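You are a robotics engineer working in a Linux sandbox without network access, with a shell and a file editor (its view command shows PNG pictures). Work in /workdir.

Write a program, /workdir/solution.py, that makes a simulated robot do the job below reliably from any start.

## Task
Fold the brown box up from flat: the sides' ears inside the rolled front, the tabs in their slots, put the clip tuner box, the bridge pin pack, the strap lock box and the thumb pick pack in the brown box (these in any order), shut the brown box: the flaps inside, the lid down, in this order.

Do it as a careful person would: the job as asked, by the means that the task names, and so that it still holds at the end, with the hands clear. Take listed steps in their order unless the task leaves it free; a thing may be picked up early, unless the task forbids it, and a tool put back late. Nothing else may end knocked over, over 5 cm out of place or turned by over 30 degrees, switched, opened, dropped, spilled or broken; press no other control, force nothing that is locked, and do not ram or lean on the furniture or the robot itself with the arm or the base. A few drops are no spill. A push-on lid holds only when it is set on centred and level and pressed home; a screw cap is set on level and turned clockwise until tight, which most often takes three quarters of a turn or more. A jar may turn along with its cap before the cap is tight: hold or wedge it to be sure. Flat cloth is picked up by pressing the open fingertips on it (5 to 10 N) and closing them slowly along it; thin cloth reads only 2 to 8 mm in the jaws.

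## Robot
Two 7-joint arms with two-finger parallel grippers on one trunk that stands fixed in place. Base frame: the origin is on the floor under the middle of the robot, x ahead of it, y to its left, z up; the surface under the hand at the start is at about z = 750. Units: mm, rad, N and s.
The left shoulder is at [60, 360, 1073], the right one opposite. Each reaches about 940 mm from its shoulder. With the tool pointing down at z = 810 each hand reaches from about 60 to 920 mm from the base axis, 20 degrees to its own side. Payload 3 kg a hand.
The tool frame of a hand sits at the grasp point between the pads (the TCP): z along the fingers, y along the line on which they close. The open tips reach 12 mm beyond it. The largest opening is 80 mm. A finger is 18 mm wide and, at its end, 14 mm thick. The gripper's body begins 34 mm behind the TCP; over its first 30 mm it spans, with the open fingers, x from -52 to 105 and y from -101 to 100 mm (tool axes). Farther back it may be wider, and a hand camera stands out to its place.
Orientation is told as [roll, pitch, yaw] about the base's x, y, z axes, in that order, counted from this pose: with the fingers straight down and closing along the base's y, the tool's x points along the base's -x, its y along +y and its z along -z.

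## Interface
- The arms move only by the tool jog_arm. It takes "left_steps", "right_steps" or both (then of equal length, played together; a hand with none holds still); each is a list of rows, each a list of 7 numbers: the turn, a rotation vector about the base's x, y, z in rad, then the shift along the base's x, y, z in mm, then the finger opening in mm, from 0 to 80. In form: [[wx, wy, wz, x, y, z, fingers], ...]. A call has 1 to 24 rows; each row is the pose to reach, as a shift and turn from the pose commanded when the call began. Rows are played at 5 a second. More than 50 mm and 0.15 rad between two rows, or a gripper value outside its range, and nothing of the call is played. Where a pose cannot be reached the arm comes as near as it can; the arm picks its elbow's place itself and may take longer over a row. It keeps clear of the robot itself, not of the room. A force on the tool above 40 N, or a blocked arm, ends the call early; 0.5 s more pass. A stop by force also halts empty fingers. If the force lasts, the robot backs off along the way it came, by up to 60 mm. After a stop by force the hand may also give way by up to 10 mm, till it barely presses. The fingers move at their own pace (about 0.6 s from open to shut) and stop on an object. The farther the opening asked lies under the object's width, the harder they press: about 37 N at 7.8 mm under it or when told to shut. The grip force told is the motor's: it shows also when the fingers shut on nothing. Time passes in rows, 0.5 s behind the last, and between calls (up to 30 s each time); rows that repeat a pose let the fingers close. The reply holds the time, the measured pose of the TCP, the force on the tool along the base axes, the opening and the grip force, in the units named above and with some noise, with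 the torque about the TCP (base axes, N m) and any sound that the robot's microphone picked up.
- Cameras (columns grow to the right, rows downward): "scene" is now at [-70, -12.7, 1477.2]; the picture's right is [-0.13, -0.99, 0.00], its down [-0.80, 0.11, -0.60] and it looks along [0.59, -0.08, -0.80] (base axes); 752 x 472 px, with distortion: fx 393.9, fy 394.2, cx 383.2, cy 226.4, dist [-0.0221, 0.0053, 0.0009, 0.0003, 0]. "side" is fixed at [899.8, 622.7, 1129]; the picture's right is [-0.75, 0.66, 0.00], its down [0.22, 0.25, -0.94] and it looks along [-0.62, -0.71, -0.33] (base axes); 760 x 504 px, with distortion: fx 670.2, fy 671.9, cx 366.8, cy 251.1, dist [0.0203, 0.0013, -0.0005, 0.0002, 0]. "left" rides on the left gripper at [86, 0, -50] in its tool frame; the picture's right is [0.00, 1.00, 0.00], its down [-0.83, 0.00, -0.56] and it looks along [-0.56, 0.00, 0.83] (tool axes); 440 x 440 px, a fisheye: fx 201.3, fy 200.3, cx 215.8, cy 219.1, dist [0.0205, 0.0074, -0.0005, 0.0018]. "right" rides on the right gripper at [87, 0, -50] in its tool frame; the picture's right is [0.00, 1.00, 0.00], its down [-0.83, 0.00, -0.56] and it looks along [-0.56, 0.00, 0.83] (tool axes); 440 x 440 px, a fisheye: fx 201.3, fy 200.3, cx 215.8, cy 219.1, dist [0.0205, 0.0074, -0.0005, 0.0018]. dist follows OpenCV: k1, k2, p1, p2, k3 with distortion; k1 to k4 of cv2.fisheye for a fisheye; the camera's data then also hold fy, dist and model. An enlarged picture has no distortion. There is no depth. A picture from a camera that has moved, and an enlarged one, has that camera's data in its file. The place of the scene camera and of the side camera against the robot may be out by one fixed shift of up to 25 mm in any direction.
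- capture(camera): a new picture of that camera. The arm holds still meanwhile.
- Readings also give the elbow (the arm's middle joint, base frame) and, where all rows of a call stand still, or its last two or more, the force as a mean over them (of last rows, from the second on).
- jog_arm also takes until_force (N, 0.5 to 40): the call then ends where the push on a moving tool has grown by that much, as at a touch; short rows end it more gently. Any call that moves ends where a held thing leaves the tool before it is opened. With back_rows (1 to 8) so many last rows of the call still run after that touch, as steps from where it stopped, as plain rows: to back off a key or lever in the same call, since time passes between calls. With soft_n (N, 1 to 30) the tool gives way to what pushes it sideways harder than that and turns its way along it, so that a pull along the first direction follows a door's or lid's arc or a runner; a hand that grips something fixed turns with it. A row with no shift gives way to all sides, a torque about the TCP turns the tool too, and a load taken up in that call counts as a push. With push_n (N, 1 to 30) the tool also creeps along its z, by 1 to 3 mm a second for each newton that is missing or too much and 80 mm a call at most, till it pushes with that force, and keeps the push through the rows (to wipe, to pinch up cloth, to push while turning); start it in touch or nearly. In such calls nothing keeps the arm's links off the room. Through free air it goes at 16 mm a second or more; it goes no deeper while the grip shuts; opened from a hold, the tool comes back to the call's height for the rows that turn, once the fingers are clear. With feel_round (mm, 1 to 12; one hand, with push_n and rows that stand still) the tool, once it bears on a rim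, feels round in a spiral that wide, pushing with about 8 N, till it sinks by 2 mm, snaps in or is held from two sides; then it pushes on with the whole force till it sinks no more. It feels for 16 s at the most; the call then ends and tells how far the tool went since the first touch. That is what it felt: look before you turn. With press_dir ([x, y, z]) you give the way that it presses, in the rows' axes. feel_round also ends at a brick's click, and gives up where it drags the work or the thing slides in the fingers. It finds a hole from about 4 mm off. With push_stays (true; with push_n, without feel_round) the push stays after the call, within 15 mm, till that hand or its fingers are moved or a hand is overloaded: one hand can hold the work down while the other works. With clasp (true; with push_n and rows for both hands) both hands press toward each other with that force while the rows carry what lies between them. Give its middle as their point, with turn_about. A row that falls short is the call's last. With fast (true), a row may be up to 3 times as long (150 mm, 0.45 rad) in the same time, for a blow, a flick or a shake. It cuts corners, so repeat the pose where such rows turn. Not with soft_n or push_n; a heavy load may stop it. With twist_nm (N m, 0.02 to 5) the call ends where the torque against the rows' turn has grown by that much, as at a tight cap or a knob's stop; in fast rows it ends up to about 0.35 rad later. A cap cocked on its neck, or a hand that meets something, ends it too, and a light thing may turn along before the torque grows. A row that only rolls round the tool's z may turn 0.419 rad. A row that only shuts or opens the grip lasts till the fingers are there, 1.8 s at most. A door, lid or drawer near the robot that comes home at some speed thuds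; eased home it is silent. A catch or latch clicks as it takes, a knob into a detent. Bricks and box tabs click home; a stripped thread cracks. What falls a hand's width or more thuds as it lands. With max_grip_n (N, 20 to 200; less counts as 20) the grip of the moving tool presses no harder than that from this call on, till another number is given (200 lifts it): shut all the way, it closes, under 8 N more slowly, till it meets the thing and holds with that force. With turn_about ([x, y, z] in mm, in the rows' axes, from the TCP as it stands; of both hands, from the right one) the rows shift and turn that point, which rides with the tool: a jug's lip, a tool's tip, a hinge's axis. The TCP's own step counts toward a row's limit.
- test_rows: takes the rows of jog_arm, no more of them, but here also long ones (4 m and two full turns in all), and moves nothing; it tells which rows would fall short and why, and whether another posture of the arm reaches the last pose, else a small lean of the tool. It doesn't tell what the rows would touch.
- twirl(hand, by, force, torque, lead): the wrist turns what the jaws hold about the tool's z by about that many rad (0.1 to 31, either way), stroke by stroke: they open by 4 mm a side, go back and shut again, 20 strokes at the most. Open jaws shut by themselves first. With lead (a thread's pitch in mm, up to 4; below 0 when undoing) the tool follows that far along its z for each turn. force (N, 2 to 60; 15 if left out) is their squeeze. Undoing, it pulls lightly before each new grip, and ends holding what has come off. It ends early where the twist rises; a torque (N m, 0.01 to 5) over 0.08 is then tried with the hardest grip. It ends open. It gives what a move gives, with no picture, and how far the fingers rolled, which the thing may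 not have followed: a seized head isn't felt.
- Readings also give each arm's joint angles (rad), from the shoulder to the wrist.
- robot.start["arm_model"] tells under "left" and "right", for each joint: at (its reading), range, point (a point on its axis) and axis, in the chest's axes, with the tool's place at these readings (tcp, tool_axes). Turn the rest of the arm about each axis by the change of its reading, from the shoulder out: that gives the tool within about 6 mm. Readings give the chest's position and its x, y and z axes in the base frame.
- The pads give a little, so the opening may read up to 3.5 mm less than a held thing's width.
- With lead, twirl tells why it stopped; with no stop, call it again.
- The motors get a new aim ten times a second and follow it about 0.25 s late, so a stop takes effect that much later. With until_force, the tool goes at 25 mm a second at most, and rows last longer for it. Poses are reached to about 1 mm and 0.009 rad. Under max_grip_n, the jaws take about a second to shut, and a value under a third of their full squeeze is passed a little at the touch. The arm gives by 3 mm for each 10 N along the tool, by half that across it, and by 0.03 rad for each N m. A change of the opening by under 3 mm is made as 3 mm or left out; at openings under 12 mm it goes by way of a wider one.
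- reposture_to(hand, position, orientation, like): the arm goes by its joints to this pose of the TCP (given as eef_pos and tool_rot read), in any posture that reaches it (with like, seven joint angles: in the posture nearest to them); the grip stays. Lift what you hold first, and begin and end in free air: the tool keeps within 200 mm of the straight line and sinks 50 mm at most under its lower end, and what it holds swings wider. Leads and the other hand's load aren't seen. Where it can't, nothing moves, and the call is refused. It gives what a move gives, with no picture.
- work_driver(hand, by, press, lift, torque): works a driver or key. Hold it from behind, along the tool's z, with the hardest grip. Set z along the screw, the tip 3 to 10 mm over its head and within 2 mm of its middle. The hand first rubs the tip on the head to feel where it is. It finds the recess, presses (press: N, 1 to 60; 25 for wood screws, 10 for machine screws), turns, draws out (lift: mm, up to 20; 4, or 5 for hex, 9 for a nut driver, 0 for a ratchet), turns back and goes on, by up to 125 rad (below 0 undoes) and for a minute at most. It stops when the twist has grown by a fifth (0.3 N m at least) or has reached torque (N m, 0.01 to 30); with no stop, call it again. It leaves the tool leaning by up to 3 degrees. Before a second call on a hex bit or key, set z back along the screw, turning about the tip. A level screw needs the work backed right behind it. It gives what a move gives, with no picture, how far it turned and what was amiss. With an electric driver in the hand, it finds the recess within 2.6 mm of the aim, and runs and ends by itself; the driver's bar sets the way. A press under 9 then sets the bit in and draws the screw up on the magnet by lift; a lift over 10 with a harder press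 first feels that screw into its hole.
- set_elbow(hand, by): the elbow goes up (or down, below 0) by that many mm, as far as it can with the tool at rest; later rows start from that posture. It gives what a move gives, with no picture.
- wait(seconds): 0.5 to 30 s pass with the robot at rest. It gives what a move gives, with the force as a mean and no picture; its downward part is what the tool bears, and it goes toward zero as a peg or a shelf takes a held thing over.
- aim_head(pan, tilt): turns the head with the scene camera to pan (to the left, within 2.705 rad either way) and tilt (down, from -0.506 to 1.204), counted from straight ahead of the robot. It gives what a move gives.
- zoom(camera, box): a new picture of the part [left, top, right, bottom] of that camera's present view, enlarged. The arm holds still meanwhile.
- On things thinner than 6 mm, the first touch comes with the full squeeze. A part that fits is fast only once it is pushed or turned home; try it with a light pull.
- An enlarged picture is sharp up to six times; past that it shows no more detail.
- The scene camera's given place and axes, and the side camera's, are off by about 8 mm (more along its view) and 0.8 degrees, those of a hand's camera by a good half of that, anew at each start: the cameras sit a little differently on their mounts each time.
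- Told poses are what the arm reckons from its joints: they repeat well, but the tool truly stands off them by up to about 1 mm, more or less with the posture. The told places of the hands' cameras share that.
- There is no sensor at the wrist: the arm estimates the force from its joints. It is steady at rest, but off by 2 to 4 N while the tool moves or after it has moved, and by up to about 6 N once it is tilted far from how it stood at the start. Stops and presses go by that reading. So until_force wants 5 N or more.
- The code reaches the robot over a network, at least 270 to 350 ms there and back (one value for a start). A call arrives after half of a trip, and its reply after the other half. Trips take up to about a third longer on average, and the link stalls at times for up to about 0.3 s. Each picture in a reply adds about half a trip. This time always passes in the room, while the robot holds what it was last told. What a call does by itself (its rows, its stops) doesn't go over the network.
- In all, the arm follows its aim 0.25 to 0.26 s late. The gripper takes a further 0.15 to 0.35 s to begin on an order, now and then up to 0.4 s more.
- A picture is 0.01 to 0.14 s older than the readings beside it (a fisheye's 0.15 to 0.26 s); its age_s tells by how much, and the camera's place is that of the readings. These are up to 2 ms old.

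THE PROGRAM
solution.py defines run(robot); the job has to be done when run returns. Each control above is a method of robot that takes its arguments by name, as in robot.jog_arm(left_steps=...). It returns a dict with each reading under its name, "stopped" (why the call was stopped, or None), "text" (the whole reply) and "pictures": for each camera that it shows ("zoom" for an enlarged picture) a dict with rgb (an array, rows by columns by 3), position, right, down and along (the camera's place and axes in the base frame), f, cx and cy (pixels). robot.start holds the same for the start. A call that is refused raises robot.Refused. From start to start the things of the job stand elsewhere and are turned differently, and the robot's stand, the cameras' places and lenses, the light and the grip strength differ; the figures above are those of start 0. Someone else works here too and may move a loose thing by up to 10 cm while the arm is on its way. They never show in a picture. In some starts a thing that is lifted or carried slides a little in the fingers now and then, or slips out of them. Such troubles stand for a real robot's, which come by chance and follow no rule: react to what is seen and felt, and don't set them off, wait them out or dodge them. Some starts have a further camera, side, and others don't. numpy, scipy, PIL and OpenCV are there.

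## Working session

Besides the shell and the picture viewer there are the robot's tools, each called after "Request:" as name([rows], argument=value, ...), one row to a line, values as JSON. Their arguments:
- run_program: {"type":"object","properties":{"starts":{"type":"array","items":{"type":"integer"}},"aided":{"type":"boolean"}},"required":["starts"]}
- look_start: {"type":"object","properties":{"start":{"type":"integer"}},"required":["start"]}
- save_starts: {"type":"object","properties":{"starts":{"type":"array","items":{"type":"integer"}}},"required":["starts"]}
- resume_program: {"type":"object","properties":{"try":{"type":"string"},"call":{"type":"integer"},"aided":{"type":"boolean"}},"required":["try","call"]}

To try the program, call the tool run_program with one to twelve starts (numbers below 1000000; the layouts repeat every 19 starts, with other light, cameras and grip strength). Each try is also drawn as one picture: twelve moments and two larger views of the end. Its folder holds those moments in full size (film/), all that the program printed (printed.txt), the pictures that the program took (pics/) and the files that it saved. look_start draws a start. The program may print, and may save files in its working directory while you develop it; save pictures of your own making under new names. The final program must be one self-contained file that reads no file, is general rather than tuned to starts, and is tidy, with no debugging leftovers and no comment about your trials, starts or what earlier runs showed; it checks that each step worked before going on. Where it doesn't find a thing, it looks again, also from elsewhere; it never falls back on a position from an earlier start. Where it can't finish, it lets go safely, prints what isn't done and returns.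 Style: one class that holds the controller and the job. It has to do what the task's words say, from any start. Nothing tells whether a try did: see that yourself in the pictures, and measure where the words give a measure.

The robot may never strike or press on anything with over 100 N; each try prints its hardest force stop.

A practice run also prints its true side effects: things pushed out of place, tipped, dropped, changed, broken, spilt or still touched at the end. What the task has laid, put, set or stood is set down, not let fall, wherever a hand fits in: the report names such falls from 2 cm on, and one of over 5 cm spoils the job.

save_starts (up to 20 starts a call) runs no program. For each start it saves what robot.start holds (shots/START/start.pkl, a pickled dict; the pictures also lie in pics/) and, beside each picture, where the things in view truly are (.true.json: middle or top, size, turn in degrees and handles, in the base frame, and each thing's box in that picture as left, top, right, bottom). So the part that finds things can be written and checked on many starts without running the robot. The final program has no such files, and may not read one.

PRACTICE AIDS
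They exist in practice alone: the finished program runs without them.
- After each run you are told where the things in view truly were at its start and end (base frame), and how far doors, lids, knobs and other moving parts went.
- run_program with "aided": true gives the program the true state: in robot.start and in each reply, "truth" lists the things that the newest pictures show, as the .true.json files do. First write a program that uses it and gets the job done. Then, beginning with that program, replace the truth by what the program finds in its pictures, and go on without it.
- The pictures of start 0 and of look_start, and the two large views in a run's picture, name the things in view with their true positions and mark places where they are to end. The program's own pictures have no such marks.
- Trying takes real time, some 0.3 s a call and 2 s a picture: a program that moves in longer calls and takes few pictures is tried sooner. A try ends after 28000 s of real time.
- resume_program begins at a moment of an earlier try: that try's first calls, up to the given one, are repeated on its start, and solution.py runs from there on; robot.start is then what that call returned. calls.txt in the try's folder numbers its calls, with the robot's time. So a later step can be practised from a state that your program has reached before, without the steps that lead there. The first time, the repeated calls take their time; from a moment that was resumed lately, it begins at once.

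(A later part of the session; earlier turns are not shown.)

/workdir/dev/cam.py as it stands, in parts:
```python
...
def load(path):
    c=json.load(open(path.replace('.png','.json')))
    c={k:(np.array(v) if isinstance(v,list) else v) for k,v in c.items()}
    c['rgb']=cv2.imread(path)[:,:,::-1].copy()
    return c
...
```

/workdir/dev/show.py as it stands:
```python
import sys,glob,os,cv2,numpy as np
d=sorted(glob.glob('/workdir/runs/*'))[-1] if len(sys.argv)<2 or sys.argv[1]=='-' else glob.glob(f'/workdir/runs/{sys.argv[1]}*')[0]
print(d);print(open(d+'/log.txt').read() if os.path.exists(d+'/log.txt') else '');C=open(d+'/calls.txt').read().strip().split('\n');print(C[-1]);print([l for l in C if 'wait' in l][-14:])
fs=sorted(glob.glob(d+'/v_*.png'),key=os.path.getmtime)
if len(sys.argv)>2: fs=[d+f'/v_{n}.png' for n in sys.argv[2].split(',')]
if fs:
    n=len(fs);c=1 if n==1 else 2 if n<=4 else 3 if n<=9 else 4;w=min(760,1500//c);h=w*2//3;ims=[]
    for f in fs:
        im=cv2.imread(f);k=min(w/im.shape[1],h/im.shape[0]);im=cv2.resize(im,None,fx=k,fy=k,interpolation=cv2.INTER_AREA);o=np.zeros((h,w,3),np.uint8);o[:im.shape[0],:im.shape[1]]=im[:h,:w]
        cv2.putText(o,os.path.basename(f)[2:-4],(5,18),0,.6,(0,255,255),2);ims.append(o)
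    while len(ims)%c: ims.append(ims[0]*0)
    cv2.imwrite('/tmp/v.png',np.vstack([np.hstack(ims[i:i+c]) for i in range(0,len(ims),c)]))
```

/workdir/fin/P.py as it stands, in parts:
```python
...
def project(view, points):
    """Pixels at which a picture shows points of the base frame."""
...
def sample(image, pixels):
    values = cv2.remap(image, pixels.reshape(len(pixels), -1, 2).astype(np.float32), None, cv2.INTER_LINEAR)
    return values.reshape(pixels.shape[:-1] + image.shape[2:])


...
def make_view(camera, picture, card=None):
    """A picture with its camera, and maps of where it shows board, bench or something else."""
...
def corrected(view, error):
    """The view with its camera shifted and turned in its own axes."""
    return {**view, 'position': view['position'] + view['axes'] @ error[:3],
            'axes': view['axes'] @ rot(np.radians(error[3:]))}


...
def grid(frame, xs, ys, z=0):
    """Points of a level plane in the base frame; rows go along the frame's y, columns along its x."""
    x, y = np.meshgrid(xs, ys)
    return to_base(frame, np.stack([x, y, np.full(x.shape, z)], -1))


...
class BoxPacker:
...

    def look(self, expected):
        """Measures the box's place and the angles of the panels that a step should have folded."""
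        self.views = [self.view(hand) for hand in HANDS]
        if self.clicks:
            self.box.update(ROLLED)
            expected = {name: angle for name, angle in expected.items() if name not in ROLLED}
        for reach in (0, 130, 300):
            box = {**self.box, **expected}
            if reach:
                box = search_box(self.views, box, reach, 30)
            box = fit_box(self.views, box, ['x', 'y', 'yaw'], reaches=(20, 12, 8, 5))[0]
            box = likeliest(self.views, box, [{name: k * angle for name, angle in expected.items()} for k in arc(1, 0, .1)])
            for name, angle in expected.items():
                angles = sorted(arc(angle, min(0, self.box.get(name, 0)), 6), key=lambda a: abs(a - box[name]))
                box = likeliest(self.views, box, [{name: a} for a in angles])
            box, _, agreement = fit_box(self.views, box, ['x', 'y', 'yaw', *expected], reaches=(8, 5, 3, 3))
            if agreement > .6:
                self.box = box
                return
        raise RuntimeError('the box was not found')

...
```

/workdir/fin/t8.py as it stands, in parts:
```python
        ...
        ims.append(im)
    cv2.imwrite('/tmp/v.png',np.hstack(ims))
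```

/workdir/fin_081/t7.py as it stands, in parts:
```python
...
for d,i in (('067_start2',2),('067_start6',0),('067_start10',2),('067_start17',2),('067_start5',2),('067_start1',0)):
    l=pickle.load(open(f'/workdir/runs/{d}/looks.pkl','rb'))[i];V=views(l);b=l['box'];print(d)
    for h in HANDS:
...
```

View /workdir/runs/088_start35/film.png

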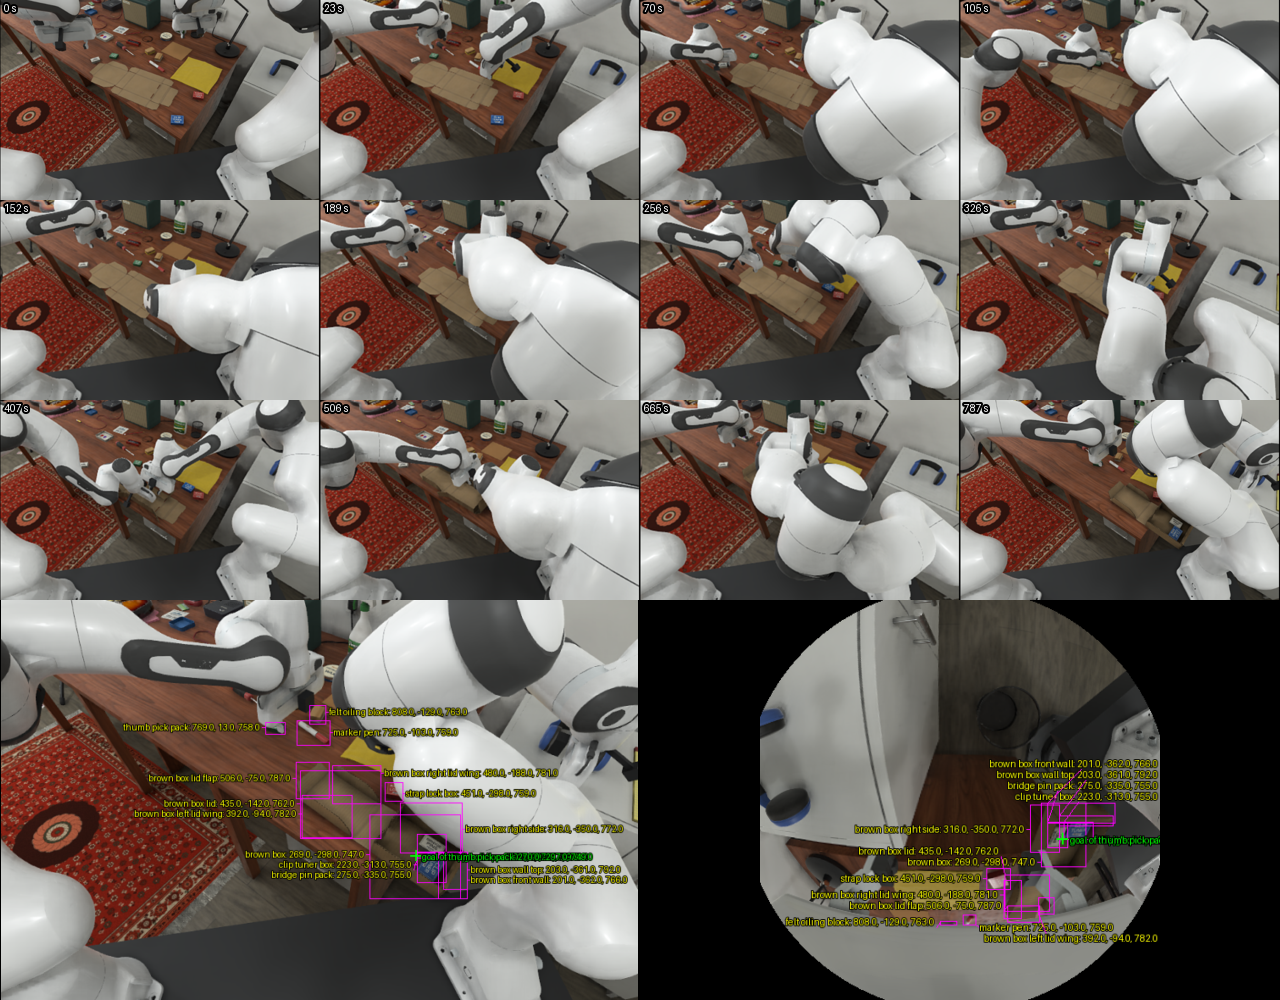

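```bash
cd /workdir/fin; python3 show.py 88 36 | head -32 | cut -c1-200;  python3 show.py 88 9 8 32 21 6 10 -g '!|TROUBLE|REFUSED|l\[' | grep -v 'click\|left the tool\|w27' | cut -c1-200
```

```text
== 088_start36
 23.6 at(130,22,-20.2) err(1.7,1.2,0.7) q0.97 F2,3 
  edge 217.0 -0.0 work(377,-42) 4
MARK #11 survey
  park slb from(201,-256,98) to(204,-265,20) lean0
  spot slb True 130 0.81 at(203,-258,97) err(2.4,-0.1,-1.5) 
 68.4 at(130,22,-20.3) moved(-0,0,-0.1) err(1.5,1.2,0.6) q0.99 F2,2 
  park ctb from(81,-255,55) to(143,-299,30) lean8
  spot ctb True 130 0.87 at(82,-258,55) err(2.1,-0.6,-0.5) 
 99.4 at(130,22,-20.3) moved(-0,0,-0.0) err(1.5,1.4,0.6) q0.97 F1,2 
  skim 0.0
 115.9 at(107,-42,-20.0) moved(1,2,0.4) err(2.2,1.6,-0.0) q0.98 F2,2 
  contacts (120.7, 280) (131.8, -115)
  skim 0.8 1.6
 140.2 at(82,-41,-3.4) moved(-13,-1,-3.4) err(2.9,0.5,0.5) q0.94 F1,2 
  contacts (120.7, 280) (-133.3, 10)
  skim 1.0 0.5
 161.8 at(97,-40,-0.2) moved(2,1,-0.2) err(2.4,0.8,-0.3) q0.95 F1,2  #66 bring the blank to the
 184.5 at(101,-41,-0.1) moved(4,-0,0.1) err(3.0,0.5,-0.1) ns=40 q0.94 F22,4  #76 near side 44
 203.9 at(160,-40,0.8) moved(0,0,0.9) err(2.1,-0.2,-0.2) q0.97 F2,2  #85 push the blank back
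 231.4 at(161,-40,0.3) moved(1,0,-0.5) err(3.1,1.2,0.3) fs=15 q0.72 F20,5  #97 far side 16
 254.9 at(160,-40,0.6) moved(-1,-0,0.3) err(2.4,-0.0,0.6) fs=47/46 q0.99 F5,20  #108 far side 50
 284.6 at(161,-41,0.6) moved(1,-1,0.0) err(2.0,0.4,-0.4) fw=19/18 q0.96 F21,3  #120 far wing 18
  ! 297.7 enter:761 left hand out of reach, approached as far as the arm can: row 1 elbow left -55 -> [128.3, 376.0, 1392.0]
     l[-78 225  82] w60.0 F[0 0 0] q[-1.7  0.2  2.1  3.  -0.9  0.2  1.3] r[136  61  79] w0.0 F[ 2 -1  0] q[-1.7 -1.1  2.   1.7  1.1  1.6  0. ]
 314.4 at(161,-40,0.9) moved(-0,1,0.3) err(1.7,0.4,-0.1) nw=19 q0.97 F29,7  #133 near wing 18
 355.9 at(166,-39,1.7) moved(5,1,0.8) err(1.9,0.1,-0.3) fw=90/90 nw=89/89 q0.89 F25,20  #150 near wing and
 395.9 at(168,-39,2.5) moved(2,-0,0.8) err(1.9,0.8,0.5) fs=81/81 ns=84 q0.79 F19,21  #167 near side and
 425.7 at(168,-40,2.5) moved(0,-1,-0.0) err(2.4,-0.1,0.5) ffe=83/80 nfe=84/82 q0.84 F26,3  #177 near front ea
 454.9 at(172,-41,2.7) moved(4,-1,0.2) err(2.1,-0.3,-0.4) fr=18/17 q0.83 F6,30  #190 front 18
  ! 490.8 latch:1215 heard: click, click
 504.9 at(174,-24,3.5) moved(3,0,0.9) err(3.9,-0.3,0.5) fr=90/89 to=90/89 in=90/90 q0.94 F3,6  #211 roll the front in 52,5
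== 088_start6
  ! 229.8 enter:761 elbow left -55 -> [209.1, 516.0, 1318.2]
     l[-78 225  83] w59.9 F[ 0 -1  0] q[-1.2  0.6  1.4  2.8 -1.4  0.7  1.5] r[134  62  80] w0.0 F[2 3 2] q[-2.  -1.2  2.1  1.2  1.1  1.7  0.1]
== 088_start8
  ! 119.4 tilt:1089 right hand out of reach, approached as far as the arm can: row 2 (row 2: the arm would meet the robot's body; short by 6.0 mm and 0.0 rad)
     l[85 29 16] w79.9 F[-5  3 14] q[-0.1  1.4  1.2  1.5 -1.1  1.3 -1.9] r[-99  61  19] w0.0 F[-3  0  0] q[-0.5 -1.7  2.   2.5  2.   1.   0.1]
  TROUBLE out of reach
     l[85 29 16] w79.9 F[-5  3 14] q[-0.1  1.4  1.2  1.5 -1.1  1.3 -1.9] r[-99  61  19] w0.0 F[-3  0  0] q[-0.5 -1.7  2.   2.5  2.   1.   0.1]
  ! 121.2 let_go:793 right hand out of reach, approached as far as the arm can: row 1 elbow right 198 -> [-178.8, -153.1, 991.9]
     l[85 29 16] w79.9 F[-4  3 15] q[-0.1  1.4  1.2  1.5 -1.1  1.3 -1.9] r[-99  61  19] w0.0 F[-1  0 -1] q[-0.5 -1.7  2.   2.5  2.   1.   0.1]
  ! 127.7 go_home:773 right hand out of reach, approached as far as the arm can: row 1 elbow right 153 -> [-199.9, -165.9, 1036.9]
     l[121 200 133] w79.9 F[-1 -2 -3] q[-0.7  1.1  1.4  2.  -1.2  1.2 -2. ] r[-117   60   99] w0.0 F[ 0  0 -1] q[-0.4 -1.6  1.8  2.7  1.8  1.1  0.1]
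  ! 129.5 go_home:774 right hand out of reach, approached as far as the arm can: row 1 (row 1: the arm would meet the robot's body; short by 62.0 mm and 0.227 rad)
     l[105 237 144] w79.9 F[0 0 0] q[-0.8  1.   1.4  2.1 -1.2  1.2 -1.7] r[-117   60   99] w0.0 F[ 1 -1 -1] q[-0.4 -1.6  1.8  2.7  1.8  1.1  0.1]
     l[ 70 135 117] w29.5 F[-1  0 -1] q[-0.7  1.   1.2  2.2 -1.1  0.6 -0.3] r[  1 -71  19] w9.4 F[0 0 1] q[-1.5 -0.9  2.1  2.4  1.4  0.7 -0.5]
     l[ 39 390 192] w79.9 F[ 1  0 -1] q[-1.4  1.2  1.7  2.4 -1.2  1.3 -0.6] r[  85 -311   79] w31.3 F[ 0 -1  0] q[-2.2 -0.6  2.1  2.4  1.   0.7 -2.6]
  TROUBLE the strap lock box slipped out
     l[ 40 390 192] w79.9 F[-1 -3 -1] q[-1.4  1.2  1.7  2.4 -1.2  1.3 -0.6] r[25 40 80] w0.0 F[ 1  0 -1] q[-1.3 -1.1  1.8  2.2  1.3  1.1 -0.2]
== 088_start9
     l[ 65 176 245] w0.0 F[1 0 1] q[-0.5  0.8  1.3  1.7 -1.   1.5 -0.6] r[   1 -127   18] w39.8 F[-1  0  4] q[-2.  -0.9  2.3  2.1  1.4  0.9 -2.3]
  REFUSED jog_arm row 1 steps farther than a row can; nothing moved
  TROUBLE the thumb pick pack has moved
     l[129 424  81] w80.1 F[ 1 -2  1] q[-0.9  1.1  1.1  1.8 -1.1  1.1 -0.6] r[  40 -278  192] w80.1 F[-1  0  0] q[-1.8 -0.8  1.7  2.2  0.9  1.1 -2.2]
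== 088_start10
  ! 303.5 enter:761 left hand out of reach, approached as far as the arm can: row 1 elbow left -55 -> [138.2, 352.1, 1390.0]
     l[-78 225  83] w60.0 F[1 0 2] q[-1.3  0.1  1.9  3.  -0.8  0.2  1.4] r[133  62  78] w0.0 F[ 0  0 -1] q[-1.6 -1.1  2.   1.7  1.1  1.5 -0.1]
  ! 668.7 pick:1274 left hand out of reach, approached as far as the arm can: row 1 elbow left -55 -> [94.1, 487.9, 1371.0]
     l[-40 474  80] w80.0 F[ 0 -2 -1] q[-2.   0.3  1.6  2.9 -0.8  0.5  1. ] r[  40 -281  191] w80.0 F[ 1  1 -1] q[-1.2 -0.6  1.2  2.7  0.8  0.9 -2.2]
  ! 680.0 carry:1303 elbow left -55 -> [86.1, 580.1, 1312.9]
     l[-12 480  80] w34.8 F[ 0 -1  0] q[-1.8  0.7  1.4  2.8 -1.2  0.8  0.8] r[  40 -280  192] w80.0 F[0 1 0] q[-1.2 -0.6  1.2  2.7  0.8  0.9 -2.2]
== 088_start21
== 088_start32
  ! 54.0 pick:1274 left hand out of reach, approached as far as the arm can: row 1 elbow left -55 -> [107.8, 462.0, 1379.1]
     l[-212  353   80] w80.0 F[0 0 2] q[-2.   0.3  1.6  2.9 -0.8  0.4  0.3] r[  39 -280  192] w80.0 F[0 0 0] q[-1.  -0.8  1.3  2.7  0.9  1.  -1.8]
  ! 66.2 carry:1303 left hand out of reach, approached as far as the arm can: row 1 elbow left -55 -> [106.0, 486.0, 1370.9]
     l[-207  375   79] w53.2 F[1 2 1] q[-1.9  0.3  1.5  2.9 -0.9  0.4 -1.1] r[  39 -280  192] w80.0 F[2 0 0] q[-1.  -0.8  1.3  2.7  0.9  1.  -1.8]
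  TROUBLE the thumb pick pack is not between the fingers
     l[-167  208   20] w0.0 F[ 1 -1 -1] q[-1.   0.7  1.   2.7 -1.5  0.6  0.6] r[  40 -279  192] w80.0 F[1 1 0] q[-1.  -0.7  1.3  2.7  0.9  1.  -1.7]
  ! 124.7 pick:1274 left hand out of reach, approached as far as the arm can: row 1 elbow left -55 -> [131.9, 438.9, 1382.1]
     l[-194  261   80] w80.0 F[0 1 0] q[-1.7  0.2  1.7  2.9 -0.8  0.3  0.3] r[  41 -280  192] w80.0 F[1 1 0] q[-1.  -0.7  1.3  2.7  0.9  0.9 -1.7]
  ! 127.1 pick:1280 stopped in row 1 (left hand): the arm was blocked (arm near the robot's body); the command
     l[-196  260   73] w64.0 F[ 1 -2  0] q[-1.6  0.2  1.6  2.9 -0.7  0.3  0.2] r[  41 -280  192] w80.0 F[0 0 0] q[-1.  -0.7  1.3  2.7  0.9  0.9 -1.7]
  TROUBLE stopped in row 1 (left hand): the arm was blocked (arm near the robot's body); t
     l[-196  260   73] w64.0 F[ 1 -2  0] q[-1.6  0.2  1.6  2.9 -0.7  0.3  0.2] r[  41 -280  192] w80.0 F[0 0 0] q[-1.  -0.7  1.3  2.7  0.9  0.9 -1.7]
  ! 128.8 let_go:793 left hand out of reach, approached as far as the arm can: row 1 elbow left -55 -> [141.0, 423.9, 1382.9]
     l[-196  260   73] w64.0 F[ 2 -1  0] q[-1.6  0.2  1.6  2.9 -0.7  0.3  0.2] r[  41 -280  192] w80.0 F[1 0 0] q[-1.  -0.7  1.3  2.7  0.9  0.9 -1.7]
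  ! 339.3 enter:761 left hand out of reach, approached as far as the arm can: row 1 elbow left -55 -> [161.1, 401.0, 1381.0]
     l[-78 225  83] w59.7 F[-1 -1  1] q[-1.2  0.2  1.4  2.9 -0.9  0.3  1.1] r[135  63  79] w0.0 F[ 1 -1  0] q[-2.  -1.3  2.1  1.   1.1  1.7  0.2]
     l[ 70 135 117] w29.7 F[ 1 -1  0] q[-1.   1.   1.3  2.3 -1.1  0.7 -0.5] r[  0 -71  26] w25.3 F[ 2 -1  2] q[-1.5 -0.9  2.2  2.2  1.2  0.7 -0.2]
```

View /workdir/runs/088_start36/film.png

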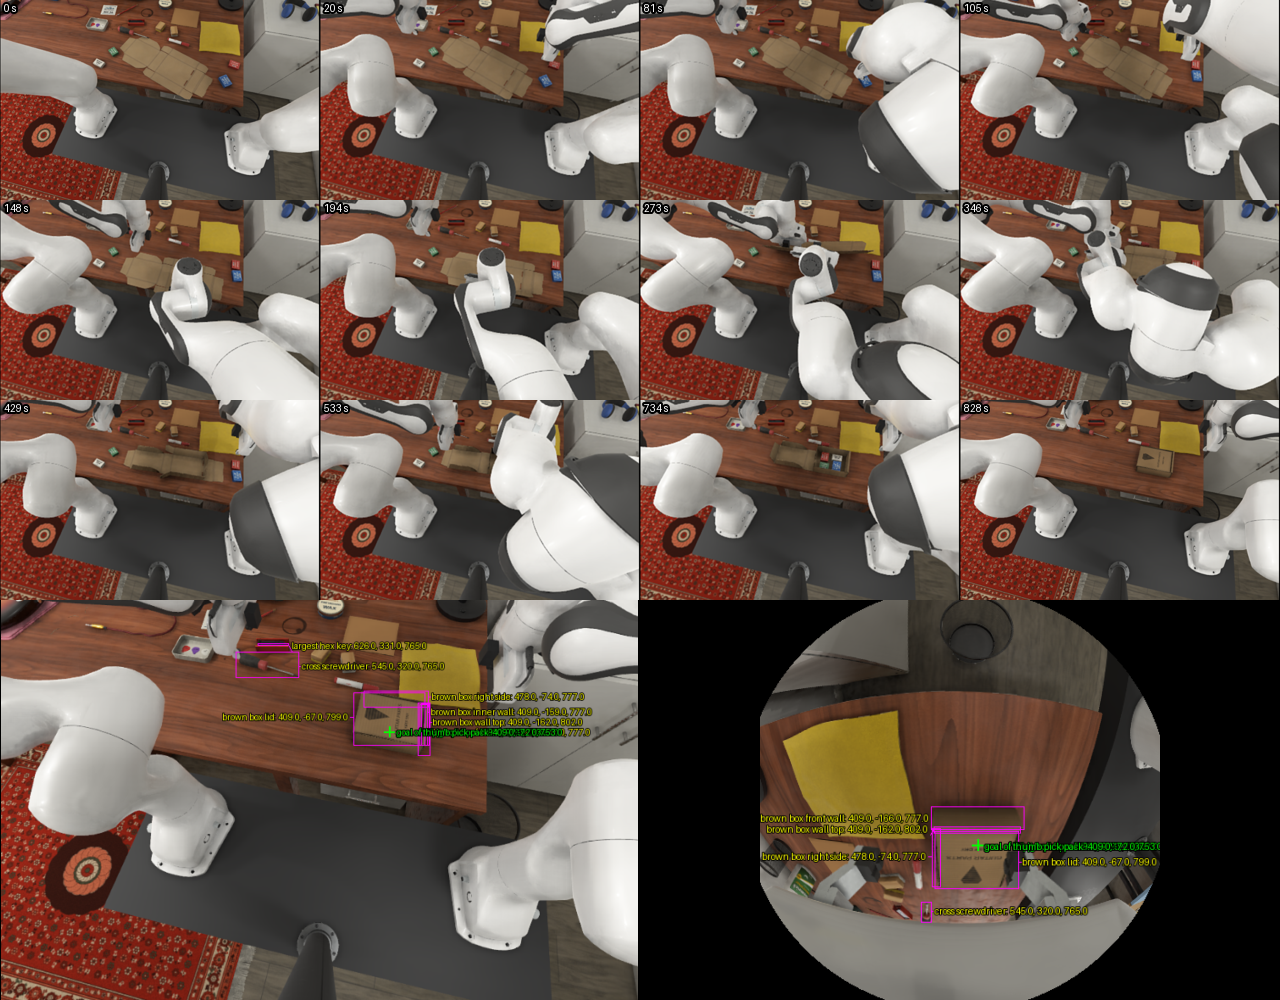

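```bash
cd /workdir/fin; cat > top.py <<'EOF'
"""top.py RUNDIR x0 x1 y0 y1 [first last]: top-down views from the looks"""
import pickle,sys,numpy as np,cv2
from P import *
d=sys.argv[1];x0,x1,y0,y1=map(int,sys.argv[2:6]);Ls=pickle.load(open(f'/workdir/runs/{d}/looks.pkl','rb'))
a,b=(int(sys.argv[6]),int(sys.argv[7])) if sys.argv[6:] else (0,99)
ims=[]
for i,L in list(enumerate(Ls))[a:b]:
    row=[]
    for c,p in L['pics']:
        v=corrected(make_view(c,{**p,'rgb':cv2.imdecode(p['rgb'],1)},L['card'][c]),L['errors'][c])
        g=grid({'x':0,'y':0,'yaw':0},np.arange(x1,x0,-2),np.arange(y1,y0,-2),5).transpose(1,0,2)
        row.append(sample(v['rgb'],project(v,g)).astype(np.uint8)[:,:,::-1])
    im=np.hstack(row).copy();cv2.putText(im,str(i)+' '+','.join(L['expected'])[:22],(3,12),0,.4,(0,255,255),1);ims.append(im)
c=max(1,1400//ims[0].shape[1])
while len(ims)%c: ims.append(ims[0]*0)
cv2.imwrite('/tmp/v.png',np.vstack([np.hstack(ims[i:i+c]) for i in range(0,len(ims),c)]))
EOF
python3 top.py 088_start36 400 640 -120 200 0 20
```

```text
(no output)
```

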